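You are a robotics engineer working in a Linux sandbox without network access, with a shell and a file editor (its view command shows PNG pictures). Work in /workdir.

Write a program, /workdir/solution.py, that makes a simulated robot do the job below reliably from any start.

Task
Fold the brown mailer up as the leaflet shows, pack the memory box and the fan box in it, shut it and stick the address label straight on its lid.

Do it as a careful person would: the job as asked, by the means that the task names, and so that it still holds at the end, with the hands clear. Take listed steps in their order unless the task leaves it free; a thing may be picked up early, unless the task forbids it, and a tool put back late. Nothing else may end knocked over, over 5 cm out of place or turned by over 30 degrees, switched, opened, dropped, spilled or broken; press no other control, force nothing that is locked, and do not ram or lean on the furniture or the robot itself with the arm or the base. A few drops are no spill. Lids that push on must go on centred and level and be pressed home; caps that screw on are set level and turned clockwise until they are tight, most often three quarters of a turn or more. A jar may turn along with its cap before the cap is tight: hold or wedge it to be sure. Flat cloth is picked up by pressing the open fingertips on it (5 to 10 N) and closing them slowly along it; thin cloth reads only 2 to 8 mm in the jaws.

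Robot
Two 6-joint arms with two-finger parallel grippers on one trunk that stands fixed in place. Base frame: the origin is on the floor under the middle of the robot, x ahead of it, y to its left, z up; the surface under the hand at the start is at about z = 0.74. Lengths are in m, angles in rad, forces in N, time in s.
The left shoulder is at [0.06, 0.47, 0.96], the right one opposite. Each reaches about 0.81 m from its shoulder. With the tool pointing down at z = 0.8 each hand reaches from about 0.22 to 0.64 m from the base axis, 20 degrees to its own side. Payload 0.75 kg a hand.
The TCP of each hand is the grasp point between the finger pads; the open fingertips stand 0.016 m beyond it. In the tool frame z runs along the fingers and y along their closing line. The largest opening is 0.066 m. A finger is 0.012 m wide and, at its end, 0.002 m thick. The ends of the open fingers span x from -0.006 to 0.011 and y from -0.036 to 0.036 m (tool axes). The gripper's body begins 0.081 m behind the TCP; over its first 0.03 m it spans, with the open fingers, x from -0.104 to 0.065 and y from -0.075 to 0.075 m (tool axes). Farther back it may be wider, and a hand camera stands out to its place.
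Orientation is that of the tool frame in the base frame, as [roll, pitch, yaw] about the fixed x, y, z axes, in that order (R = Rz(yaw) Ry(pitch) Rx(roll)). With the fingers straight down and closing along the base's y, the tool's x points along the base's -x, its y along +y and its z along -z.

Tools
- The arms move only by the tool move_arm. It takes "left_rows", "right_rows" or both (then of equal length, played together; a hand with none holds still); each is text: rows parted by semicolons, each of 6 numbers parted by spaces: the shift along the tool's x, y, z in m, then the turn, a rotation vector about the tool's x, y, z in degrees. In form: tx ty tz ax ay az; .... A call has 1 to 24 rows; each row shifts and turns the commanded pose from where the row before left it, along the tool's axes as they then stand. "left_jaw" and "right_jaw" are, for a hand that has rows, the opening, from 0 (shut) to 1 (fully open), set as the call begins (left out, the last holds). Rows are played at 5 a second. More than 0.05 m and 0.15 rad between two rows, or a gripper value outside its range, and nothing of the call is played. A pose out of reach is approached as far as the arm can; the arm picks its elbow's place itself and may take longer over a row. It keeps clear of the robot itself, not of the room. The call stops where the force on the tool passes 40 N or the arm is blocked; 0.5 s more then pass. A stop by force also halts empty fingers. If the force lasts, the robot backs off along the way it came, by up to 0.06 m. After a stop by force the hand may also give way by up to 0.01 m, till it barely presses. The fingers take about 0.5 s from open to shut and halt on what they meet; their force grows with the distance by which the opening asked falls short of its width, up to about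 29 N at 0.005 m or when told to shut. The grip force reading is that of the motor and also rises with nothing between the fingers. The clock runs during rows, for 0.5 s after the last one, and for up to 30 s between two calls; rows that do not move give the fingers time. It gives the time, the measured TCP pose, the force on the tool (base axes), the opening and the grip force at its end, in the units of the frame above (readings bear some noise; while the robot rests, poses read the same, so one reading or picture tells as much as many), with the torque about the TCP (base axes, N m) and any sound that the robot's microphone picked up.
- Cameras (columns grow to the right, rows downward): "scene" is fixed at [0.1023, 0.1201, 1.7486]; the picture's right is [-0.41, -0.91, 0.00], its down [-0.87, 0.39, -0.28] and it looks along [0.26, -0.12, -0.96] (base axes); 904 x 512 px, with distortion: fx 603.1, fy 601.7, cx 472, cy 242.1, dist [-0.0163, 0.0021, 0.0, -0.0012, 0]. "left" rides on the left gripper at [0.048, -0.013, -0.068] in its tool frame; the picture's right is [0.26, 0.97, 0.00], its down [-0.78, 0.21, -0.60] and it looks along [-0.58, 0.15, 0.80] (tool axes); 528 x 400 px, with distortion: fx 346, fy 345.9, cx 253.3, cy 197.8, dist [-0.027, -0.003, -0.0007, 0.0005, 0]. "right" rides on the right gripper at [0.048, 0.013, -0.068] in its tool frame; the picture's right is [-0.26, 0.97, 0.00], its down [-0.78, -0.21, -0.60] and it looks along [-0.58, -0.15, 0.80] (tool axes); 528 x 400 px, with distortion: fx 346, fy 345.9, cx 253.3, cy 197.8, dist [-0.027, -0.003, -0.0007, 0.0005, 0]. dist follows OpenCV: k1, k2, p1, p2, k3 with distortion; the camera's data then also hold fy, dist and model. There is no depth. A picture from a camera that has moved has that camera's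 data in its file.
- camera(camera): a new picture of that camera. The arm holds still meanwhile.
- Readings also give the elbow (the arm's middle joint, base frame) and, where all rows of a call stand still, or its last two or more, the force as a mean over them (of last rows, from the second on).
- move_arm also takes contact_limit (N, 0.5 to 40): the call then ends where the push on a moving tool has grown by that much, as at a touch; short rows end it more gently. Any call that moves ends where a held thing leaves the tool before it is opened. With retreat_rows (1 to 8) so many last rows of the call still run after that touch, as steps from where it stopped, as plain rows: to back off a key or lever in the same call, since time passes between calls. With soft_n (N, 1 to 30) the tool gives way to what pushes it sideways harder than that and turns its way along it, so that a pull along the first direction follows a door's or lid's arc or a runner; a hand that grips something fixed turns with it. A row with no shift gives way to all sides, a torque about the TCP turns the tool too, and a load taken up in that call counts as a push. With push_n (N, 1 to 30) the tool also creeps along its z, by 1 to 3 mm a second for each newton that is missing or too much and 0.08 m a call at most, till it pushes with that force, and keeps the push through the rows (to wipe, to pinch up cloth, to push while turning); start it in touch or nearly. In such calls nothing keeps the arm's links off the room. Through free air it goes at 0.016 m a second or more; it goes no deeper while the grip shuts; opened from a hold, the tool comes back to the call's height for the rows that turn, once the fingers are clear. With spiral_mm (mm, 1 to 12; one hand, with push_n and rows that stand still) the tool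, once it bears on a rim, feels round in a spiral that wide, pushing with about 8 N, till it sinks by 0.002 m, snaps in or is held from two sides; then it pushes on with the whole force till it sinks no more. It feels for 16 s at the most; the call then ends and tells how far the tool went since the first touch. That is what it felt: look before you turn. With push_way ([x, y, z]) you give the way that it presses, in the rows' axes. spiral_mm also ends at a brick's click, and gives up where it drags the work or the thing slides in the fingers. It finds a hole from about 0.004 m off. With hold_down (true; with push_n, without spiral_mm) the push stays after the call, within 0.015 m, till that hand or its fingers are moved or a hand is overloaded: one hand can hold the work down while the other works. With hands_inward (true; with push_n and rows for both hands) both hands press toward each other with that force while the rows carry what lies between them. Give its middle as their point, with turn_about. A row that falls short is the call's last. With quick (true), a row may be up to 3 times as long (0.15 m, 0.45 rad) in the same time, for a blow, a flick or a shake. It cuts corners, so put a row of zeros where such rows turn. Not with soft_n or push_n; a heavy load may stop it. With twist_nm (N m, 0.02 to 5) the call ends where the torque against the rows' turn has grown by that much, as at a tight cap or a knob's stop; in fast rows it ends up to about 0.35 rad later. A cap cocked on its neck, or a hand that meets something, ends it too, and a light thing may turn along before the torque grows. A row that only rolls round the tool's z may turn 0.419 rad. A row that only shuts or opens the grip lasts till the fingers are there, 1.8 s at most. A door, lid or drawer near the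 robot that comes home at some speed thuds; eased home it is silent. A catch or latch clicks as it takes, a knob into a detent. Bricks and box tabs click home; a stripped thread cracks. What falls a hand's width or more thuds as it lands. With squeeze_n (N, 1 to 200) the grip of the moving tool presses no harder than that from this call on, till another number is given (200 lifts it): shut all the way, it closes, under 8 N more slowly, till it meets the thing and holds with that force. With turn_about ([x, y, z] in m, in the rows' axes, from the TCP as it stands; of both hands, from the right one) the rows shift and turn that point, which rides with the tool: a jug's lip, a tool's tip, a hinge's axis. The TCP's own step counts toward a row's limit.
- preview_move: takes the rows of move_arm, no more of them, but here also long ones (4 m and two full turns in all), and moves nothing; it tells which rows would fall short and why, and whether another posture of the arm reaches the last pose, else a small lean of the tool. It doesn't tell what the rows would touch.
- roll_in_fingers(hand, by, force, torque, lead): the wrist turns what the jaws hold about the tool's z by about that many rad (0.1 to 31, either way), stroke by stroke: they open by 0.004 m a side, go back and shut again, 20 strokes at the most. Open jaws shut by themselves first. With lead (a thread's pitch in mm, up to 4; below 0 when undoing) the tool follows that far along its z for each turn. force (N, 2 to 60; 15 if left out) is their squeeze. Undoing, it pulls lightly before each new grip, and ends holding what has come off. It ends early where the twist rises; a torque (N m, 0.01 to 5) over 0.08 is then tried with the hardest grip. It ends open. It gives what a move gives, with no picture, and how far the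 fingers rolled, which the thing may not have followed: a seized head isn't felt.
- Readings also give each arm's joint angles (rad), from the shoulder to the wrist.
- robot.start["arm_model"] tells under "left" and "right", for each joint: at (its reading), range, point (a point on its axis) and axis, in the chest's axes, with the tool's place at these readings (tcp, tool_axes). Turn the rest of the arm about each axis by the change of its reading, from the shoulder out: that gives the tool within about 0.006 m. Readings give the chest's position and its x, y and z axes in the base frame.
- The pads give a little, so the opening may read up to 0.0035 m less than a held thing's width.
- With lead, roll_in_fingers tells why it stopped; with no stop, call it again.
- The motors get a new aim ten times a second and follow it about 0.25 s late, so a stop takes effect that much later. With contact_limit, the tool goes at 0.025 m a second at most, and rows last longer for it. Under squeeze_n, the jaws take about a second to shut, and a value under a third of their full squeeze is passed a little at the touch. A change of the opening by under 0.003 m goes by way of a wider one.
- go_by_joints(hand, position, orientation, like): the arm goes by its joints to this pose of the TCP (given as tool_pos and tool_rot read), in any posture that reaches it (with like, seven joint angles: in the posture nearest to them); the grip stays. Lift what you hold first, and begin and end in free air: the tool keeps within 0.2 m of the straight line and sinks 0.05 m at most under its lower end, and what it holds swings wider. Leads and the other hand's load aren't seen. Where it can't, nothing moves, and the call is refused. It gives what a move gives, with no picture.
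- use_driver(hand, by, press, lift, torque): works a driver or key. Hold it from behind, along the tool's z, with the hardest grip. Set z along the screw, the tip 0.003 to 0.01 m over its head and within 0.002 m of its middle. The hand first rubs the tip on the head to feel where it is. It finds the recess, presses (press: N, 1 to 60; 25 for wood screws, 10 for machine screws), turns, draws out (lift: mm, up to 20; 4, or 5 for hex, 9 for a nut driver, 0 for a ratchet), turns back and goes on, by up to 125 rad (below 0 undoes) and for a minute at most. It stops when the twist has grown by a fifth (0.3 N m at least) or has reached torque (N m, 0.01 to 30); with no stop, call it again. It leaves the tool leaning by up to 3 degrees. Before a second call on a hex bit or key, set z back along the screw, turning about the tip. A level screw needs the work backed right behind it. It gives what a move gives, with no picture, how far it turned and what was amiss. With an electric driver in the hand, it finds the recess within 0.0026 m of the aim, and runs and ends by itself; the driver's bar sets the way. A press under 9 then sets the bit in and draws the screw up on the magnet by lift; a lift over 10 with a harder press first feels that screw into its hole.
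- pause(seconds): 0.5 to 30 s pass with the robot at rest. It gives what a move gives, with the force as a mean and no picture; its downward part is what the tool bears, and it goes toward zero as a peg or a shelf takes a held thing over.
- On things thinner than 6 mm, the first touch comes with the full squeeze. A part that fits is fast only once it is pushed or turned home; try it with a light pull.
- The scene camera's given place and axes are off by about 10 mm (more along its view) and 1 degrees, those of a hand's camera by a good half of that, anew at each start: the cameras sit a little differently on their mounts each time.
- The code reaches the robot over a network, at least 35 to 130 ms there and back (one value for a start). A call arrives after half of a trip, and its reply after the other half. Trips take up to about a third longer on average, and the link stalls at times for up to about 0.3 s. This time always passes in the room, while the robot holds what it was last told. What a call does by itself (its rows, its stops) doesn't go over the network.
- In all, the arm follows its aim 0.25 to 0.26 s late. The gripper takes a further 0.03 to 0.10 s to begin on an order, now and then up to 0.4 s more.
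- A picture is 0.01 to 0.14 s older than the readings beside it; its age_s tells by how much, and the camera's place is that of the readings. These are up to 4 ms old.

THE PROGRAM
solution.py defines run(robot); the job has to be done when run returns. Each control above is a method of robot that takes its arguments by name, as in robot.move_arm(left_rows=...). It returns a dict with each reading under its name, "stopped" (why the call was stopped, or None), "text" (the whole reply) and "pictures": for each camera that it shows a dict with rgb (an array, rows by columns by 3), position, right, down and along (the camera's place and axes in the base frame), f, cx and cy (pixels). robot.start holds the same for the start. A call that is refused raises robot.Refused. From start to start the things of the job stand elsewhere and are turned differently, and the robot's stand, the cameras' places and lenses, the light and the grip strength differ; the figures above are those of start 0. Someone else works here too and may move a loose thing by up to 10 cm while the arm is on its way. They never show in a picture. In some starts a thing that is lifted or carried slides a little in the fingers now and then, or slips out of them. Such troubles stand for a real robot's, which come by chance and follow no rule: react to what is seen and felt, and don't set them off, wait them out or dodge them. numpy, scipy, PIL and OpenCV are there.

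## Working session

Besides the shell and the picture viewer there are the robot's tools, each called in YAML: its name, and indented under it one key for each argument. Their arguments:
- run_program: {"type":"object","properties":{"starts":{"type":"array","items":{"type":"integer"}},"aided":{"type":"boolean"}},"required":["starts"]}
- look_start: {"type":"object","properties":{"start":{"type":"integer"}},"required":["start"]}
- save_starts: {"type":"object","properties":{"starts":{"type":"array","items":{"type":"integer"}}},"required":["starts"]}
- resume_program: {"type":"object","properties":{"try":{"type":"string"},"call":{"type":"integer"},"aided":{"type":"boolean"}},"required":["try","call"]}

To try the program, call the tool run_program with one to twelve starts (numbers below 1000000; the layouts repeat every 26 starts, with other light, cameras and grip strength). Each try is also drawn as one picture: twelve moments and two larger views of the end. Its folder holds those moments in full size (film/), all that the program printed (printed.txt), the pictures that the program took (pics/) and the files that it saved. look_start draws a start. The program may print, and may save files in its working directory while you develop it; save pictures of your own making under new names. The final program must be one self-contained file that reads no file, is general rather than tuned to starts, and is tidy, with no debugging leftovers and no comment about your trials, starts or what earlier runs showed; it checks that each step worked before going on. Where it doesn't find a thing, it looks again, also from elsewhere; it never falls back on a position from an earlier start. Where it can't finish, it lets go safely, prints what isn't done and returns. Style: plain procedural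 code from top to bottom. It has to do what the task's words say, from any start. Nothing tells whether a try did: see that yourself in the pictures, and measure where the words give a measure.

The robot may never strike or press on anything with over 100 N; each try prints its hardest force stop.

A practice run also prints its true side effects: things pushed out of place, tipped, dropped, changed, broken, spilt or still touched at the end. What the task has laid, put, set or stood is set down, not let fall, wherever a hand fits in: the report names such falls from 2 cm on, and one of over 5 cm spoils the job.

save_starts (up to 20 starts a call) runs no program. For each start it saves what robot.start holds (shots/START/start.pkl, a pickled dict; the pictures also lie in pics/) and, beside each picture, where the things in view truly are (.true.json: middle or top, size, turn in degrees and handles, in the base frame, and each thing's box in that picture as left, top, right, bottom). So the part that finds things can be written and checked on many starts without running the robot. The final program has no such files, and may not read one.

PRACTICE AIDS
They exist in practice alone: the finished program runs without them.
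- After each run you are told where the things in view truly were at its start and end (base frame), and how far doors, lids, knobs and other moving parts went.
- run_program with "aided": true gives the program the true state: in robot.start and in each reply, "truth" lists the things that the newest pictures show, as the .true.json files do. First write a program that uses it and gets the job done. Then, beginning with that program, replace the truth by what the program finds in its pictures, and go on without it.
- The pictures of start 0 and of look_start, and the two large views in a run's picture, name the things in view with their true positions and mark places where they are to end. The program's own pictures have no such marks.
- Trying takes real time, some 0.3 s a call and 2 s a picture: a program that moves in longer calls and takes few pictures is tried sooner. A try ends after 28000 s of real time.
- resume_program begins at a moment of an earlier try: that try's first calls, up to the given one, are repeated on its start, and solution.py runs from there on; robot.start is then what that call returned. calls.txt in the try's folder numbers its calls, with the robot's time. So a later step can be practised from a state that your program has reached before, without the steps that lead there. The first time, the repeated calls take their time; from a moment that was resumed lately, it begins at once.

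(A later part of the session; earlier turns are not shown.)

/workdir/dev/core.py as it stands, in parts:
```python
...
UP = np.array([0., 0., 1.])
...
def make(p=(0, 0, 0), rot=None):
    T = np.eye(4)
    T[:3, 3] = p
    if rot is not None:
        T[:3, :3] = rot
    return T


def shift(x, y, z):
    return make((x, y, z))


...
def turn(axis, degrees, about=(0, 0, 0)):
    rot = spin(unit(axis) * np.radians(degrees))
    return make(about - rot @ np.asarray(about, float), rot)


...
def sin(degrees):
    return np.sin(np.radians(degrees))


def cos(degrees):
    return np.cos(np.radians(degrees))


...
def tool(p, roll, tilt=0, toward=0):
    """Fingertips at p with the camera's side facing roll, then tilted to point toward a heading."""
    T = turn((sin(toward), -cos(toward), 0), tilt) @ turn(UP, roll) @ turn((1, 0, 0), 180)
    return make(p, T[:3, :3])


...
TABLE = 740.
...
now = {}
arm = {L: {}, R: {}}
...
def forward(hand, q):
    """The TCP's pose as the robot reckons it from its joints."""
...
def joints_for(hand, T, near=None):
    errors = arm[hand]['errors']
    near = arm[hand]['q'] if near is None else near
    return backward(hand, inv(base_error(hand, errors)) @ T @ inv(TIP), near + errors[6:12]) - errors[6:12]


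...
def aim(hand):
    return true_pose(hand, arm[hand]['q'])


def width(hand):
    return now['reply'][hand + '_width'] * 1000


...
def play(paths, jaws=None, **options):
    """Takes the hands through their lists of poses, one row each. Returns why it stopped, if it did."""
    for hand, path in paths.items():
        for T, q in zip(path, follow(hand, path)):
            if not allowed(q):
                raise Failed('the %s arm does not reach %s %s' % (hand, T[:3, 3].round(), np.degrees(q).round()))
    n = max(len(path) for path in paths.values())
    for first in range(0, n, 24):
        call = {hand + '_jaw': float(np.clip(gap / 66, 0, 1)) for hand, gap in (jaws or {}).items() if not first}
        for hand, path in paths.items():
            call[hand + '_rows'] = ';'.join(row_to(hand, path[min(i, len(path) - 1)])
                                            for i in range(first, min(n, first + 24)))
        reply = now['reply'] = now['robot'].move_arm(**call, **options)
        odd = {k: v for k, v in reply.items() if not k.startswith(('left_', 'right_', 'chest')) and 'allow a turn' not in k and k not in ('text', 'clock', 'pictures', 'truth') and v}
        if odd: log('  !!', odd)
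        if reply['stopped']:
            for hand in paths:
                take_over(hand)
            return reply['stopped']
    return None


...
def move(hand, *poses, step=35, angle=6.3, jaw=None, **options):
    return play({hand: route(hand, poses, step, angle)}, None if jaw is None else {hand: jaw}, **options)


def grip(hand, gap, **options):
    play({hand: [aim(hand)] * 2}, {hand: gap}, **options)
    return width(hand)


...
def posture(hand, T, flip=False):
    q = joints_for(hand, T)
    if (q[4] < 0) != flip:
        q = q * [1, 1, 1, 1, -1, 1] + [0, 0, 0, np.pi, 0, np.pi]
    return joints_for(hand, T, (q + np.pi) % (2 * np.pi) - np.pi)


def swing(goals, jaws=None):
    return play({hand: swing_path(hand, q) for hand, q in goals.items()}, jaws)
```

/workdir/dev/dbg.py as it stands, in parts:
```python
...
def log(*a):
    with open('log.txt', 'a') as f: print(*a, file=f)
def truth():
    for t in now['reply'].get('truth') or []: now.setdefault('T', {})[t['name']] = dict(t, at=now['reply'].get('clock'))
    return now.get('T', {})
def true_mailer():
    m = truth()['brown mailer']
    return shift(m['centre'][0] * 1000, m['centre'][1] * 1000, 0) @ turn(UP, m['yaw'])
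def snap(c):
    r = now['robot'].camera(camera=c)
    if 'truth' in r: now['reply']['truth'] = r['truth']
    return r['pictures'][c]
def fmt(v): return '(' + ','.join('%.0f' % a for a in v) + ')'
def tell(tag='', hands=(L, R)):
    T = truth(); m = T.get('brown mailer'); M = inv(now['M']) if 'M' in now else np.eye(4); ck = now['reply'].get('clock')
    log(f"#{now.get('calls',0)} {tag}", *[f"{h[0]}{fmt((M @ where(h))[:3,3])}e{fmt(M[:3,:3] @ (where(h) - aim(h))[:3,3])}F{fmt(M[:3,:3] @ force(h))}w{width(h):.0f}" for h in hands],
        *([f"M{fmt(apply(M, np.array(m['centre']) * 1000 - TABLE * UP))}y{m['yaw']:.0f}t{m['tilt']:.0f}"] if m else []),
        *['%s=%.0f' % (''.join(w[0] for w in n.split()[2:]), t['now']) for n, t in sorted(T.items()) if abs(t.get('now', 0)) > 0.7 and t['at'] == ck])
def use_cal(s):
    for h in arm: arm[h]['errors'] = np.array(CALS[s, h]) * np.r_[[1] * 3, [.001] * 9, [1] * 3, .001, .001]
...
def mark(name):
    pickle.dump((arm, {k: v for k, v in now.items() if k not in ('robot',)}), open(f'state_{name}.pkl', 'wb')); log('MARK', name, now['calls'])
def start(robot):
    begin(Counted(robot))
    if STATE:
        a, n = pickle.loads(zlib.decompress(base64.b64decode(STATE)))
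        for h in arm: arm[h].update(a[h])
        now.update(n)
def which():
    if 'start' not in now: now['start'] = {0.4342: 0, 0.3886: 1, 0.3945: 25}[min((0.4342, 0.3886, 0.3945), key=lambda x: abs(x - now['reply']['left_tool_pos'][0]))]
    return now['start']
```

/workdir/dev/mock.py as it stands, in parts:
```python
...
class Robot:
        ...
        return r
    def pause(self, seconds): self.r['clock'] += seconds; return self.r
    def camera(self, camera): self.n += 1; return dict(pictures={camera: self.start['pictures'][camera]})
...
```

run_program:
  starts: [0,1,25]
  aided: true

```text
start 0: the program ran to its end; ended at 79 s after 58 calls; force stops 1, the hardest at 65 N; side effects: none; picture: runs/011_start0/film.png
truly, at the start (base frame, m): brown mailer middle [0.372, 0.244, 0.741], turned -90.0 degrees; memory box middle [0.349, -0.075, 0.748], turned 179.0 degrees; brown mailer inside top [0.376, 0.244, 0.743], turned -90.0 degrees; fan box middle [0.486, -0.017, 0.751], turned 91.0 degrees; address label middle [0.357, -0.228, 0.815], turned -115.0 degrees; brown mailer back wall middle [0.463, 0.244, 0.741], turned to -0.0 degrees (shut 90.0, open 0.0); brown mailer right back ear middle [0.462, 0.129, 0.741], turned to 0.0 degrees (shut 90.0, open 0.0); brown mailer lid middle [0.552, 0.244, 0.741], turned to -0.0 degrees (shut 90.0, open 0.0); brown mailer left back ear middle [0.461, 0.359, 0.741], turned to 0.0 degrees (shut 90.0, open 0.0); brown mailer right outer wall middle [0.373, 0.116, 0.741], turned to -0.0 degrees (shut 90.0, open 0.0); brown mailer right inner wall middle [0.373, 0.042, 0.741], turned to 0.0 degrees (shut 90.0, open 0.0); brown mailer left outer wall middle [0.372, 0.371, 0.741],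 turned to -0.0 degrees (shut 90.0, open 0.0); brown mailer front wall middle [0.282, 0.243, 0.741], turned to 0.0 degrees (shut 90.0, open 0.0); label feeder middle [0.381, -0.24, 0.777], turned -115.0 degrees; brown mailer right lid wing middle [0.552, 0.137, 0.741], turned to 0.0 degrees (shut 90.0, open 0.0); brown mailer left lid wing middle [0.551, 0.351, 0.741], turned to 0.0 degrees (shut 90.0, open 0.0)
truly, at the end (base frame, m): brown mailer middle [0.38, 0.233, 0.742], turned -90.0 degrees; memory box middle [0.349, -0.075, 0.748], turned 179.0 degrees; brown mailer inside top [0.384, 0.233, 0.743], turned -90.0 degrees; fan box middle [0.486, -0.017, 0.751], turned 91.0 degrees; address label middle [0.357, -0.228, 0.815], turned -115.0 degrees; brown mailer front wall middle [0.29, 0.234, 0.742], turned to 0.0 degrees (shut 90.0, open 0.0); brown mailer left front ear middle [0.292, 0.349, 0.742], turned to 0.1 degrees (shut 90.0, open 0.0); brown mailer left outer wall middle [0.381, 0.361, 0.742], turned to 0.1 degrees (shut 90.0, open 0.0); brown mailer back wall middle [0.471, 0.233, 0.742], turned to -0.0 degrees (shut 90.0, open 0.0); brown mailer left wall top middle [0.381, 0.398, 0.742], turned to -0.1 degrees (shut 90.0, open 0.0); brown mailer left back ear middle [0.47, 0.348, 0.742], turned to 0.1 degrees (shut 90.0, open 0.0); brown mailer right front ear middle [0.291, 0.118, 0.742], turned to 0.1 degrees (shut 90.0, open 0.0); brown mailer right outer wall middle [0.38, 0.106, 0.742], turned to 0.0 degrees (shut 90.0, open 0.0); brown mailer left inner wall middle [0.381, 0.435, 0.742], turned to 0.5 degrees (shut 90.0, open 0.0); brown mailer right back ear middle [0.469, 0.118, 0.742], turned to 0.1 degrees (shut 90.0, open 0.0); brown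 mailer right wall top middle [0.379, 0.068, 0.742], turned to 0.0 degrees (shut 90.0, open 0.0)
truly, parts that move: brown mailer back wall turns from 90 (shut) to 0 (open) degrees: -0 at the start, -0 to -0 on the way, -0 at the end; brown mailer right back ear turns from 90 (shut) to 0 (open) degrees: 0 at the start, 0 to 0.1 on the way, 0.1 at the end; brown mailer lid turns from 90 (shut) to 0 (open) degrees: -0 at the start, -0 to 0.1 on the way, 0.1 at the end; brown mailer left back ear turns from 90 (shut) to 0 (open) degrees: 0 at the start, 0 to 0.1 on the way, 0.1 at the end; brown mailer right outer wall turns from 90 (shut) to 0 (open) degrees: -0 at the start, -0 to 0.1 on the way, 0 at the end; brown mailer right inner wall turns from 90 (shut) to 0 (open) degrees: 0 at the start, 0 to 0 on the way, 0 at the end; brown mailer left outer wall turns from 90 (shut) to 0 (open) degrees: -0 at the start, -0 to 0.1 on the way, 0.1 at the end; brown mailer front wall turns from 90 (shut) to 0 (open) degrees: 0 at the start, 0 to 0 on the way, 0 at the end

start 1: the program ran to its end; ended at 81 s after 58 calls; force stops 4, the hardest at 45 N; side effects: none; picture: runs/011_start1/film.png
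truly, at the start (base frame, m): brown mailer middle [0.364, 0.248, 0.741], turned -72.0 degrees; memory box middle [0.339, -0.088, 0.748], turned -11.0 degrees; brown mailer inside top [0.368, 0.249, 0.743], turned -72.0 degrees; fan box middle [0.404, -0.174, 0.751], turned 10.0 degrees; address label middle [0.389, -0.307, 0.815], turned -99.0 degrees; brown mailer back wall middle [0.45, 0.276, 0.741], turned to -0.0 degrees (shut 90.0, open 0.0); brown mailer right outer wall middle [0.404, 0.127, 0.741], turned to -0.0 degrees (shut 90.0, open 0.0); brown mailer front wall middle [0.278, 0.219, 0.741], turned to 0.0 degrees (shut 90.0, open 0.0); brown mailer right back ear middle [0.485, 0.167, 0.741], turned to 0.0 degrees (shut 90.0, open 0.0); label feeder middle [0.414, -0.311, 0.777], turned -99.0 degrees; brown mailer right front ear middle [0.316, 0.11, 0.741], turned to -0.0 degrees (shut 90.0, open 0.0); brown mailer right wall top middle [0.416, 0.091, 0.741], turned to 0.0 degrees (shut 90.0, open 0.0); brown mailer left outer wall middle [0.324, 0.368, 0.741], turned to -0.0 degrees (shut 90.0, open 0.0); brown mailer left back ear middle [0.412, 0.385, 0.741], turned to 0.0 degrees (shut 90.0, open 0.0); mailer leaflet middle [0.603, -0.158, 0.873], turned -88.0 degrees; brown mailer lid middle [0.534, 0.304, 0.741], turned to -0.0 degrees (shut 90.0, open 0.0)
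truly, at the end (base frame, m): brown mailer middle [0.374, 0.235, 0.742], turned -71.0 degrees; memory box middle [0.339, -0.088, 0.748], turned -11.0 degrees; brown mailer inside top [0.378, 0.237, 0.743], turned -71.0 degrees; fan box middle [0.404, -0.174, 0.751], turned 10.0 degrees; address label middle [0.389, -0.307, 0.815], turned -99.0 degrees; brown mailer front wall middle [0.289, 0.206, 0.742], turned to 0.0 degrees (shut 90.0, open 0.0); brown mailer left front ear middle [0.253, 0.315, 0.742], turned to 0.1 degrees (shut 90.0, open 0.0); brown mailer left outer wall middle [0.333, 0.356, 0.742], turned to 0.3 degrees (shut 90.0, open 0.0); brown mailer right front ear middle [0.327, 0.098, 0.742], turned to 0.1 degrees (shut 90.0, open 0.0); brown mailer left wall top middle [0.321, 0.391, 0.742], turned to -0.8 degrees (shut 90.0, open 0.0); brown mailer back wall middle [0.46, 0.265, 0.742], turned to -0.0 degrees (shut 90.0, open 0.0); brown mailer right outer wall middle [0.416, 0.115, 0.742], turned to 0.0 degrees (shut 90.0, open 0.0); brown mailer left back ear middle [0.421, 0.373, 0.742], turned to 0.1 degrees (shut 90.0, open 0.0); brown mailer left inner wall middle [0.309, 0.426, 0.742], turned to 0.8 degrees (shut 90.0, open 0.0); brown mailer right wall top middle [0.428, 0.079, 0.742], turned to -0.0 degrees (shut 90.0, open 0.0); brown mailer right back ear middle [0.496, 0.155, 0.742], turned to 0.0 degrees (shut 90.0, open 0.0)
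truly, parts that move: brown mailer back wall turns from 90 (shut) to 0 (open) degrees: -0 at the start, -0.1 to -0 on the way, -0 at the end; brown mailer right outer wall turns from 90 (shut) to 0 (open) degrees: -0 at the start, -0 to -0 on the way, 0 at the end; brown mailer front wall turns from 90 (shut) to 0 (open) degrees: 0 at the start, 0 to 0.1 on the way, 0 at the end; brown mailer right back ear turns from 90 (shut) to 0 (open) degrees: 0 at the start, 0 to 0 on the way, 0 at the end; brown mailer right front ear turns from 90 (shut) to 0 (open) degrees: -0 at the start, -0 to 0.1 on the way, 0.1 at the end; brown mailer right wall top turns from 90 (shut) to 0 (open) degrees: 0 at the start, 0 to 0 on the way, -0 at the end; brown mailer left outer wall turns from 90 (shut) to 0 (open) degrees: -0 at the start, -0 to 0.3 on the way, 0.3 at the end; brown mailer left back ear turns from 90 (shut) to 0 (open) degrees: 0 at the start, 0 to 0.1 on the way, 0.1 at the end

start 25: the program ran to its end; ended at 78 s after 58 calls; force stops 0; side effects: none; picture: runs/011_start25/film.png
truly, at the start (base frame, m): brown mailer middle [0.404, 0.244, 0.741], turned -95.0 degrees; memory box middle [0.479, -0.156, 0.748], turned 93.0 degrees; brown mailer inside top [0.408, 0.244, 0.743], turned -95.0 degrees; fan box middle [0.366, -0.147, 0.751], turned 158.0 degrees; address label middle [0.395, -0.305, 0.815], turned -93.0 degrees; brown mailer front wall middle [0.314, 0.251, 0.741], turned to 0.0 degrees (shut 90.0, open 0.0); brown mailer back wall middle [0.494, 0.237, 0.741], turned to -0.0 degrees (shut 90.0, open 0.0); label feeder middle [0.42, -0.306, 0.777], turned -93.0 degrees; brown mailer right outer wall middle [0.393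, 0.117, 0.741], turned to -0.0 degrees (shut 90.0, open 0.0); brown mailer left outer wall middle [0.414, 0.371, 0.741], turned to -0.0 degrees (shut 90.0, open 0.0); brown mailer right front ear middle [0.306, 0.137, 0.741], turned to -0.0 degrees (shut 90.0, open 0.0); brown mailer left front ear middle [0.325, 0.366, 0.741], turned to -0.0 degrees (shut 90.0, open 0.0); brown mailer right back ear middle [0.483, 0.122, 0.741], turned to 0.0 degrees (shut 90.0, open 0.0); brown mailer left back ear middle [0.502, 0.351, 0.741], turned to 0.0 degrees (shut 90.0, open 0.0); brown mailer right wall top middle [0.39, 0.08, 0.741], turned to 0.0 degrees (shut 90.0, open 0.0); brown mailer left wall top middle [0.417, 0.408, 0.741], turned to 0.0 degrees (shut 90.0, open 0.0)
truly, at the end (base frame, m): brown mailer middle [0.411, 0.233, 0.742], turned -95.0 degrees; memory box middle [0.479, -0.156, 0.748], turned 93.0 degrees; brown mailer inside top [0.415, 0.233, 0.743], turned -95.0 degrees; fan box middle [0.366, -0.147, 0.751], turned 158.0 degrees; address label middle [0.395, -0.305, 0.815], turned -93.0 degrees; brown mailer front wall middle [0.321, 0.24, 0.745], turned to 5.2 degrees (shut 90.0, open 0.0); brown mailer left front ear middle [0.331, 0.355, 0.745], turned to 0.2 degrees (shut 90.0, open 0.0); brown mailer left outer wall middle [0.421, 0.36, 0.742], turned to 0.2 degrees (shut 90.0, open 0.0); brown mailer back wall middle [0.501, 0.226, 0.742], turned to -0.0 degrees (shut 90.0, open 0.0); brown mailer left wall top middle [0.424, 0.397, 0.742], turned to -0.0 degrees (shut 90.0, open 0.0); brown mailer right front ear middle [0.313, 0.125, 0.745], turned to 0.3 degrees (shut 90.0, open 0.0); brown mailer left back ear middle [0.509, 0.341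, 0.742], turned to 0.0 degrees (shut 90.0, open 0.0); brown mailer right outer wall middle [0.401, 0.106, 0.742], turned to 0.1 degrees (shut 90.0, open 0.0); brown mailer left inner wall middle [0.427, 0.434, 0.742], turned to 0.1 degrees (shut 90.0, open 0.0); brown mailer right back ear middle [0.491, 0.111, 0.742], turned to 0.1 degrees (shut 90.0, open 0.0); brown mailer right wall top middle [0.398, 0.069, 0.742], turned to -0.0 degrees (shut 90.0, open 0.0)
truly, parts that move: brown mailer front wall turns from 90 (shut) to 0 (open) degrees: 0 at the start, 0 to 19.7 on the way, 5.2 at the end; brown mailer back wall turns from 90 (shut) to 0 (open) degrees: -0 at the start, -0.1 to -0 on the way, -0 at the end; brown mailer right outer wall turns from 90 (shut) to 0 (open) degrees: -0 at the start, -0 to 0.2 on the way, 0.1 at the end; brown mailer left outer wall turns from 90 (shut) to 0 (open) degrees: -0 at the start, -0 to 0.6 on the way, 0.2 at the end; brown mailer right front ear turns from 90 (shut) to 0 (open) degrees: -0 at the start, -0 to 0.3 on the way, 0.3 at the end; brown mailer left front ear turns from 90 (shut) to 0 (open) degrees: -0 at the start, -0 to 0.2 on the way, 0.2 at the end; brown mailer right back ear turns from 90 (shut) to 0 (open) degrees: 0 at the start, 0 to 0.1 on the way, 0.1 at the end; brown mailer left back ear turns from 90 (shut) to 0 (open) degrees: 0 at the start, 0 to 0 on the way, 0 at the end
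```

```bash
cd /workdir && dev/r 3
```

```text
runs/011_start0 15:55:23
#3 down l(-201,1,5)e(3,1,8)F(-1,-9,27)w66 M(0,0,1)y-90t0
#4 shut l(-207,3,4)e(-6,3,8)F(-8,-7,25)w50 M(2,1,2)y-90t0
#5 8 l(-196,5,7)e(3,5,5)F(-0,-1,-1)w32 M(9,3,2)y-90t0
#6 20 l(-193,3,10)e(3,3,2)F(-2,-5,2)w11 M(9,3,2)y-90t0
#7 35 l(-187,2,18)e(3,2,1)F(-2,-4,4)w0 M(9,3,2)y-90t0
#8 50 l(-179,3,25)e(3,3,1)F(-4,-4,4)w0 M(9,3,2)y-90t0
#10 open l(-192,2,36)e(3,2,2)F(5,5,-5)w66 M(9,3,2)y-90t0
#12 up l(-194,0,89)e(1,0,0)F(2,4,-4)w66 M(9,3,2)y-90t0
#14 around l(-182,1,28)e(3,1,2)F(-1,1,3)w66 M(0,0,2)y-90t0
#15 gripped l(-182,0,26)e(4,0,0)F(-1,1,2)w0 M(0,0,2)y-90t0
MARK a 15
#16 ('lift', 15) l(-182,-1,43)e(4,-1,2)F(-1,4,-6)w0 M(0,0,2)y-90t0
#17 ('lift', 30) l(-181,-1,57)e(4,-1,1)F(-0,6,-6)w0 M(0,0,2)y-90t0
#18 ('lift', 60) l(-181,-2,87)e(4,-2,1)F(1,-1,-4)w0 M(0,0,2)y-90t0
#19 ('lift', 0) l(-181,-2,27)e(4,-2,0)F(-1,-3,4)w0 M(0,0,2)y-90t0
#20 70 l(-174,1,32)e(4,1,2)F(-1,6,-4)w0 M(0,0,2)y-90t0
#21 free l(-175,1,31)e(3,1,2)F(-1,4,-4)w66 M(0,0,2)y-90t0
#23 90 l(-165,-0,34)e(3,-0,2)F(-2,-4,1)w0 M(0,0,2)y-90t0
#24 free l(-165,1,34)e(3,1,2)F(-1,-2,0)w66 M(0,0,2)y-90t0
#26 110 l(-156,1,31)e(2,1,1)F(-3,-5,2)w0 M(0,0,2)y-90t0
#27 free l(-156,1,31)e(2,1,1)F(-3,-6,1)w66 M(0,0,2)y-90t0
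MARK b 31
#34 down l(-29,-92,3)e(1,2,6)F(-2,-1,21)w66 M(0,0,2)y-90t0
#35 shut l(-28,-93,2)e(2,-2,5)F(-1,-8,19)w59 M(0,1,2)y-90t0
#36 8 l(-27,-88,6)e(3,2,5)F(-1,-6,8)w57 M(2,7,2)y-90t0
#37 20 l(-29,-85,12)e(1,2,2)F(-3,-4,2)w36 M(2,5,2)y-90t0
#38 35 l(-29,-78,20)e(1,3,2)F(-2,-6,3)w15 M(2,5,2)y-90t0
#39 50 l(-29,-69,27)e(1,3,2)F(-3,-6,4)w0 M(2,5,2)y-90t0
#41 open l(-28,-82,37)e(2,2,2)F(3,7,-4)w66 M(2,5,2)y-90t0
#43 up l(-28,-85,92)e(2,0,2)F(3,5,-3)w66 M(2,5,2)y-90t0
  !! {'stopped': "stopped in row 4 (left hand): the force on the tool passed its limit at 65 N (the readings are from after the stop) (hand on the robot's body); the commanded pose is now the measured one", 'stops so far': '1, the hardest at 65 N', 'stopped in row 4 (left hand)': "the force on the tool passed its limit at 65 N (the readings are from after the stop) (hand on the robot's body); the commanded pose is now the measured one"}
#45 around l(-24,-95,64)e(0,0,0)F(-2,1,5)w66 M(0,0,2)y-90t0
  !! {'stops so far': '1, the hardest at 65 N'}
#46 gripped l(-24,-95,64)e(-0,0,0)F(-2,-1,6)w0 M(0,0,2)y-90t0
MARK c 46
  !! {'stops so far': '1, the hardest at 65 N'}
#47 70 l(-30,-68,29)e(0,-1,-1)F(-4,-4,2)w0 M(0,0,2)y-90t0
  !! {'stops so far': '1, the hardest at 65 N'}
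#48 free l(-29,-68,28)e(1,-1,-2)F(-3,-4,2)w66 M(0,0,2)y-90t0
  !! {'stops so far': '1, the hardest at 65 N'}
  !! {'stops so far': '1, the hardest at 65 N'}
#50 90 l(-30,-59,29)e(-0,-2,-2)F(-3,-5,1)w0 M(0,0,2)y-90t0
  !! {'stops so far': '1, the hardest at 65 N'}
#51 free l(-30,-58,29)e(-0,-2,-2)F(-4,-4,1)w66 M(0,0,2)y-90t0
  !! {'stops so far': '1, the hardest at 65 N'}
  !! {'stops so far': '1, the hardest at 65 N'}
#53 110 l(-30,-47,27)e(0,-1,-3)F(-3,-6,1)w0 M(0,0,2)y-90t0
  !! {'stops so far': '1, the hardest at 65 N'}
#54 free l(-29,-47,27)e(1,-1,-3)F(-2,-3,2)w66 M(0,0,2)y-90t0
  !! {'stops so far': '1, the hardest at 65 N'}
  !! {'stops so far': '1, the hardest at 65 N'}
#56 125 l(-29,-40,25)e(1,-1,-1)F(-4,-6,2)w0 M(0,0,2)y-90t0
  !! {'stops so far': '1, the hardest at 65 N'}
#57 free l(-29,-41,24)e(1,-1,-2)F(-2,-6,2)w66 M(0,0,2)y-90t0
  !! {'stops so far': '1, the hardest at 65 N'}
runs/011_start1 15:55:23
  !! {'stopped': 'stopped in row 4 (left hand): the force on the tool passed its limit at 45 N (the readings are from after the stop); the commanded pose is now the measured one', 'stops so far': '1, the hardest at 45 N', 'stopped in row 4 (left hand)': 'the force on the tool passed its limit at 45 N (the readings are from after the stop); the commanded pose is now the measured one'}
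#3 down l(-201,0,3)e(0,0,0)F(1,-1,0)w66 M(0,0,1)y-72t0
  !! {'stopped': 'stopped in row 12 (left hand): the force on the tool passed its limit at 42 N (the readings are from after the stop); the commanded pose is now the measured one', 'stops so far': '2, the hardest at 45 N', 'stopped in row 12 (left hand)': 'the force on the tool passed its limit at 42 N (the readings are from after the stop); the commanded pose is now the measured one'}
#4 shut l(-203,1,3)e(0,0,0)F(1,-0,2)w57 M(6,1,2)y-71t0
  !! {'stopped': 'stopped in row 3 (left hand): the force on the tool passed its limit at 40 N (the readings are from after the stop); the commanded pose is now the measured one', 'stops so far': '3, the hardest at 45 N', 'stopped in row 3 (left hand)': 'the force on the tool passed its limit at 40 N (the readings are from after the stop); the commanded pose is now the measured one'}
#5 8 l(-203,2,6)e(0,0,0)F(-0,1,6)w54 M(4,1,2)y-71t0 liw=1 lwt=-1
  !! {'stops so far': '3, the hardest at 45 N'}
#6 20 l(-199,1,12)e(-3,1,5)F(-6,-4,16)w52 M(6,1,2)y-71t0
  !! {'stops so far': '3, the hardest at 45 N'}
#7 35 l(-195,1,19)e(-5,1,4)F(-6,-4,10)w52 M(7,1,2)y-71t0
  !! {'stops so far': '3, the hardest at 45 N'}
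#8 50 l(-183,1,25)e(-1,1,3)F(-4,-3,6)w52 M(11,3,2)y-71t0
  !! {'stops so far': '3, the hardest at 45 N'}
#10 open l(-195,1,35)e(-0,1,2)F(5,4,-5)w66 M(11,3,2)y-71t0 liw=1 lwt=-1
  !! {'stops so far': '3, the hardest at 45 N'}
#12 up l(-196,1,90)e(-1,1,2)F(5,2,-4)w66 M(11,3,2)y-71t0 liw=1 lwt=-1
  !! {'stops so far': '3, the hardest at 45 N'}
  !! {'stops so far': '3, the hardest at 45 N'}
#14 around l(-185,-3,27)e(0,-3,1)F(-1,-3,4)w66 M(0,0,2)y-71t0 liw=1 lwt=-1
  !! {'stops so far': '3, the hardest at 45 N'}
#15 gripped l(-184,-1,27)e(1,-1,1)F(0,-2,3)w0 M(0,0,2)y-71t0 liw=1 lwt=-1
MARK a 15
  !! {'stops so far': '3, the hardest at 45 N'}
#16 ('lift', 15) l(-183,-1,42)e(2,-1,1)F(-0,3,-6)w0 M(0,0,2)y-71t0 liw=1 lwt=-1
  !! {'stops so far': '3, the hardest at 45 N'}
#17 ('lift', 30) l(-184,-2,57)e(1,-2,1)F(0,3,-4)w0 M(0,0,2)y-71t0 liw=1 lwt=-1
  !! {'stops so far': '3, the hardest at 45 N'}
#18 ('lift', 60) l(-184,-3,86)e(1,-3,0)F(-0,-2,-5)w0 M(0,0,2)y-71t0 liw=1 lwt=-1
  !! {'stops so far': '3, the hardest at 45 N'}
#19 ('lift', 0) l(-184,-3,28)e(1,-3,2)F(-1,-2,4)w0 M(0,0,2)y-71t0 liw=1 lwt=-1
  !! {'stops so far': '3, the hardest at 45 N'}
#20 70 l(-179,-0,31)e(-0,-0,1)F(-1,-1,-5)w0 M(0,0,2)y-71t0 liw=1 lwt=-1
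  !! {'stops so far': '3, the hardest at 45 N'}
#21 free l(-178,1,31)e(-0,1,2)F(-0,-0,-2)w66 M(0,0,2)y-71t0 liw=1 lwt=-1
  !! {'stops so far': '3, the hardest at 45 N'}
  !! {'stops so far': '3, the hardest at 45 N'}
#23 90 l(-168,-1,33)e(-0,-1,1)F(-4,-5,1)w0 M(0,0,2)y-71t0 liw=1 lwt=-1
  !! {'stops so far': '3, the hardest at 45 N'}
#24 free l(-168,-1,32)e(-0,-1,1)F(1,-1,0)w66 M(0,0,2)y-71t0 liw=1 lwt=-1
  !! {'stops so far': '3, the hardest at 45 N'}
  !! {'stops so far': '3, the hardest at 45 N'}
#26 110 l(-160,-1,31)e(-2,-1,1)F(-4,-3,2)w0 M(0,0,2)y-71t0 liw=1 lwt=-1
  !! {'stops so far': '3, the hardest at 45 N'}
#27 free l(-160,-0,31)e(-2,-0,2)F(-4,-4,2)w66 M(0,0,2)y-71t0 liw=1 lwt=-1
  !! {'stops so far': '3, the hardest at 45 N'}
  !! {'stops so far': '3, the hardest at 45 N'}
  !! {'stops so far': '3, the hardest at 45 N'}
MARK b 31
  !! {'stops so far': '3, the hardest at 45 N'}
  !! {'stops so far': '3, the hardest at 45 N'}
  !! {'stops so far': '3, the hardest at 45 N'}
#34 down l(-34,-94,3)e(-4,1,8)F(-9,-3,34)w66 M(0,0,2)y-71t0 liw=1 lwt=-1
  !! {'stopped': 'stopped in row 2 (left hand): the force on the tool passed its limit at 41 N (the readings are from after the stop); the commanded pose is now the measured one', 'stops so far': '4, the hardest at 45 N', 'stopped in row 2 (left hand)': 'the force on the tool passed its limit at 41 N (the readings are from after the stop); the commanded pose is now the measured one'}
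#35 shut l(-33,-95,3)e(0,0,0)F(1,0,6)w63 M(0,0,2)y-71t0 liw=1 lwt=-1
  !! {'stops so far': '4, the hardest at 45 N'}
#36 8 l(-30,-93,6)e(-0,-3,7)F(-12,-10,27)w62 M(3,1,2)y-71t0 liw=1 lwt=-1
  !! {'stops so far': '4, the hardest at 45 N'}
#37 20 l(-30,-91,13)e(0,-4,6)F(-10,-8,23)w61 M(3,2,2)y-71t0 liw=1 lwt=-1
  !! {'stops so far': '4, the hardest at 45 N'}
#38 35 l(-30,-87,22)e(0,-7,6)F(-8,-8,16)w61 M(3,2,2)y-71t0 liw=1 lwt=-1
  !! {'stops so far': '4, the hardest at 45 N'}
#39 50 l(-28,-79,28)e(2,-7,5)F(-5,-9,14)w62 M(4,3,2)y-71t0 liw=1 lwt=-1
  !! {'stops so far': '4, the hardest at 45 N'}
#41 open l(-29,-84,35)e(1,1,-1)F(5,5,-4)w65 M(4,3,2)y-71t0 liw=1 lwt=-1
  !! {'stops so far': '4, the hardest at 45 N'}
#43 up l(-29,-85,90)e(1,-0,0)F(4,5,-4)w65 M(4,3,2)y-71t0 liw=1 lwt=-1
  !! {'left hand out of reach, approached as far as the arm can': "row 14 (row 14: the arm would meet the robot's body; short by 0.003 m and 0.087 rad)", 'stops so far': '4, the hardest at 45 N'}
  !! {'left hand out of reach, approached as far as the arm can': "row 1 (row 1: the arm would meet the robot's body; short by 0.013 m and 0.017 rad)", 'stops so far': '4, the hardest at 45 N'}
#45 around l(-33,-104,76)e(-3,-31,50)F(-0,1,2)w65 M(0,0,2)y-71t0 liw=1 lwt=-1
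  !! {'stops so far': '4, the hardest at 45 N'}
#46 gripped l(-33,-105,74)e(-3,-31,48)F(2,-1,0)w0 M(0,0,2)y-71t0 liw=1 lwt=-1
MARK c 46
  !! {'stops so far': '4, the hardest at 45 N'}
#47 70 l(-32,-99,78)e(-2,-32,48)F(-1,-1,-5)w0 M(0,0,2)y-71t0 liw=1 lwt=-1
  !! {'stops so far': '4, the hardest at 45 N'}
#48 free l(-32,-99,79)e(-2,-32,49)F(-1,-0,-4)w66 M(0,0,2)y-71t0 liw=1 lwt=-1
  !! {'stops so far': '4, the hardest at 45 N'}
  !! {'stops so far': '4, the hardest at 45 N'}
#50 90 l(-33,-89,78)e(-3,-33,47)F(-6,-4,1)w0 M(0,0,2)y-71t0 liw=1 lwt=-1
  !! {'stops so far': '4, the hardest at 45 N'}
#51 free l(-32,-90,78)e(-2,-33,47)F(-3,-3,0)w66 M(0,0,2)y-71t0 liw=1 lwt=-1
  !! {'stops so far': '4, the hardest at 45 N'}
  !! {'stops so far': '4, the hardest at 45 N'}
#53 110 l(-33,-81,76)e(-3,-35,47)F(-5,-4,1)w0 M(0,0,2)y-71t0 liw=1 lwt=-1
  !! {'stops so far': '4, the hardest at 45 N'}
#54 free l(-32,-80,76)e(-2,-34,47)F(1,1,1)w66 M(0,0,2)y-71t0 liw=1 lwt=-1
  !! {'stops so far': '4, the hardest at 45 N'}
  !! {'stops so far': '4, the hardest at 45 N'}
#56 125 l(-32,-74,72)e(-2,-34,46)F(-5,-4,2)w0 M(0,0,2)y-71t0 liw=1 lwt=-1
  !! {'stops so far': '4, the hardest at 45 N'}
#57 free l(-32,-74,73)e(-2,-35,47)F(1,1,0)w66 M(0,0,2)y-71t0 liw=1 lwt=-1
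  !! {'stops so far': '4, the hardest at 45 N'}
runs/011_start25 15:55:23
#3 down l(-201,2,6)e(3,2,9)F(0,-6,26)w66 M(0,0,1)y-95t0
#4 shut l(-205,3,5)e(-1,3,8)F(-2,-4,24)w54 M(2,0,2)y-95t0
#5 8 l(-198,4,7)e(2,4,4)F(-2,5,-1)w54 M(3,0,2)y-95t0
#6 20 l(-194,2,12)e(2,2,3)F(-2,-6,9)w54 M(3,0,2)y-95t0
#7 35 l(-189,2,19)e(1,2,1)F(-2,-4,4)w54 M(5,0,2)y-94t0
#8 50 l(-179,3,26)e(3,3,1)F(-3,-5,3)w54 M(6,1,2)y-94t0
#10 open l(-191,2,34)e(4,2,0)F(3,6,-6)w66 M(6,1,2)y-94t0
#12 up l(-191,0,87)e(4,0,-2)F(3,5,-5)w66 M(6,1,2)y-94t0
#14 around l(-181,0,27)e(4,0,1)F(-1,0,3)w66 M(0,0,2)y-94t0
#15 gripped l(-180,-0,26)e(5,-0,-1)F(-1,2,1)w0 M(0,0,2)y-94t0
MARK a 15
#16 ('lift', 15) l(-180,-1,41)e(5,-1,-0)F(-1,5,-6)w0 M(0,0,2)y-94t0
#17 ('lift', 30) l(-180,-2,56)e(5,-2,-1)F(-2,3,-6)w0 M(0,0,2)y-94t0
#18 ('lift', 60) l(-181,-0,85)e(4,-0,-1)F(0,-0,-5)w0 M(0,0,2)y-94t0
#19 ('lift', 0) l(-180,-1,27)e(5,-1,1)F(-0,-2,4)w0 M(0,0,2)y-94t0
#20 70 l(-174,1,30)e(4,1,-0)F(-1,6,-4)w0 M(0,0,2)y-94t0
#21 free l(-174,-0,30)e(5,-0,0)F(-1,6,-4)w66 M(0,0,2)y-94t0
#23 90 l(-164,-1,32)e(4,-1,0)F(0,-0,-3)w0 M(0,0,2)y-94t0
#24 free l(-165,-0,33)e(3,-0,2)F(0,-0,-4)w66 M(0,0,2)y-94t0
#26 110 l(-154,-0,30)e(3,-0,0)F(-2,-5,3)w0 M(0,0,2)y-94t0
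#27 free l(-155,1,30)e(3,1,1)F(-2,-3,1)w66 M(0,0,2)y-94t0
MARK b 31
#34 down l(-30,-92,2)e(-0,3,5)F(-2,-1,18)w66 M(0,0,2)y-94t0
#35 shut l(-30,-94,2)e(0,-0,5)F(-5,-8,20)w57 M(1,-1,2)y-94t0
#36 8 l(-27,-88,8)e(3,2,5)F(-3,-7,11)w57 M(5,5,1)y-95t0 fw=8
#37 20 l(-27,-86,16)e(3,1,5)F(-4,-8,12)w57 M(5,5,1)y-95t0 fw=20
#38 35 l(-27,-79,21)e(3,1,2)F(-2,-5,3)w55 M(4,7,2)y-94t0 fw=6
#39 50 l(-28,-69,29)e(2,2,2)F(-2,-6,3)w55 M(4,7,2)y-94t0 fw=6
#41 open l(-28,-82,36)e(2,3,1)F(3,8,-6)w66 M(4,7,2)y-94t0 fw=6
#43 up l(-28,-83,93)e(2,2,3)F(2,7,-3)w66 M(4,7,2)y-94t0 fw=6
#45 around l(-29,-75,28)e(1,-1,2)F(-2,-3,5)w66 M(0,0,2)y-95t0 fw=4
#46 gripped l(-28,-74,27)e(2,0,1)F(-2,-2,4)w0 M(0,0,2)y-95t0 fw=5
MARK c 46
#47 70 l(-29,-67,31)e(1,-0,1)F(1,-0,-6)w0 M(0,0,2)y-95t0 fw=5
#48 free l(-29,-67,32)e(1,-0,2)F(1,-0,-5)w66 M(0,0,2)y-95t0 fw=5
#50 90 l(-28,-57,34)e(2,-1,2)F(-2,-5,2)w0 M(0,0,2)y-95t0 fw=5
#51 free l(-27,-56,34)e(3,0,2)F(1,-1,2)w66 M(0,0,2)y-95t0 fw=5
#53 110 l(-28,-47,34)e(2,-1,4)F(-2,-6,2)w0 M(0,0,2)y-95t0 fw=5
#54 free l(-27,-47,33)e(3,-1,3)F(-1,-4,1)w66 M(0,0,2)y-95t0 fw=5
#56 125 l(-28,-39,28)e(2,0,2)F(-3,-6,2)w0 M(0,0,2)y-95t0 fw=5
#57 free l(-27,-39,28)e(3,1,2)F(-3,-7,3)w66 M(0,0,2)y-95t0 fw=5
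```

```bash
cd /workdir && python3 - <<'E'
s=open('dev/core.py').read()
a=s.index("        odd = {k"); b=s.index("        if reply['stopped']:")
s=s[:a]+s[b:]
s+='''

def reset(hand, T):
    """Goes to a pose given outright, after which the commanded pose is known exactly."""
    q = joints_for(hand, T)
    command = forward(hand, q)
    now['reply'] = now['robot'].go_by_joints(
        hand=hand, position=list((command[:3, 3] + TABLE * UP) / 1000), like=list(np.insert(q, 2, 0)),
        orientation=list(Rotation.from_matrix(command[:3, :3]).as_euler('xyz')))
    arm[hand].update(command=command, q=q, way=np.zeros(6))
'''
open('dev/core.py','w').write(s)
s=open('dev/dbg.py').read()
s=s.replace("            return r\n","""            odd = {a: str(v)[:110] for a, v in r.items() if not a.startswith(('left_', 'right_', 'chest', 'stops so', 'stopped in')) and 'allow a turn' not in a and a not in ('text', 'clock', 'pictures', 'truth') and v}
            if odd and name != 'camera': log('  !!', now['calls'], odd)
            return r
""",1)
s=s.replace("w{width(h):.0f}","w{width(h):.1f}")
open('dev/dbg.py','w').write(s)
s=open('dev/mock.py').read()
s=s.replace("    def pause(","""    def go_by_joints(self, hand, position, orientation, like):
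        r = self.r = dict(self.r); r[hand + '_tool_pos'] = position; r[hand + '_tool_rot'] = orientation; r[hand + '_joint angles'] = like; return r
    def pause(""")
open('dev/mock.py','w').write(s)
E
cat > dev/e7.py <<'E'
def ang(n): return truth()['brown mailer ' + n]['now']
def run(robot):
    start(robot); s = which(); use_cal(s); M = now['M'] = true_mailer()
    reset(L, shift(0, 0, -20) @ aim(L)); tell('reset', [L])
    down, opt, shut = {0: (7, {}, dict(jaw=52)), 1: (7, {}, dict(jaw=0, squeeze_n=14)), 25: (1, dict(push_n=10), dict(jaw=52))}[s]
    def pinch(name, H, d, l, roll):
        M = now['M']; H = np.array(H, float); e = np.array([cos(d), sin(d), 0]); ax = np.cross(e, UP)
        P = lambda a, inw, z: M @ make(z * UP - inw * e) @ turn(ax, a, H + 3 * UP + e * (l - 60)) @ tool(H + e * (l + 5 - 33) + 1.5 * UP, roll, -3, d)
        swing({L: posture(L, P(0, 0, 60))}, {L: 66}); move(L, P(0, 0, 8), step=20); tell('over', [L]); move(L, P(0, 0, -down), step=4, **opt); tell('down', [L])
        move(L, P(0, 0.1, -down), step=0.03, **shut, **opt); snap(L)
        tell('shut', [L])
        for a in (15, 30, 50):
            move(L, P(a, a / 10, -down), angle=4, **opt); tell(a, [L])
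        move(L, P(50, -5, 10), jaw=66, squeeze_n=200, step=5); move(L, P(50, -5, 60)); snap('scene'); tell('up', [L]); reset(L, P(45, -5, 80))
        M = now['M'] = true_mailer()
        if ang(name) < 15: return
        G = lambda a, r, z=0: M @ make(z * UP) @ tool(H + r * (e * cos(a) + UP * sin(a)) + 1.5 * UP, roll, a - 90, d)
        move(L, G(60, 90)); move(L, G(60, 25), step=15); grip(L, 0); tell('gripped', [L])
        for a in (70, 90, 120):
            move(L, G(a, 25)); b = ang(name); grip(L, 66); log(a, b, ang(name)); grip(L, 0)
        for z in (0, 20, 50, 0):
            move(L, G(100, 25, z), step=10); tell(('lift', z), [])
        grip(L, 66); move(L, G(100, 120)); snap('scene'); now['M'] = true_mailer()
    pinch('left inner wall', (-168, 0, 0), 180, 66, -90); mark('a')
    pinch('left lid wing', (-82, 191, 0), 180, 59.5, -90); mark('b')
E
dev/b e7 && for s in 0 1 25; do python3 dev/mock.py $s 2>&1 | tail -1; done
```

```text
15:56:33
```

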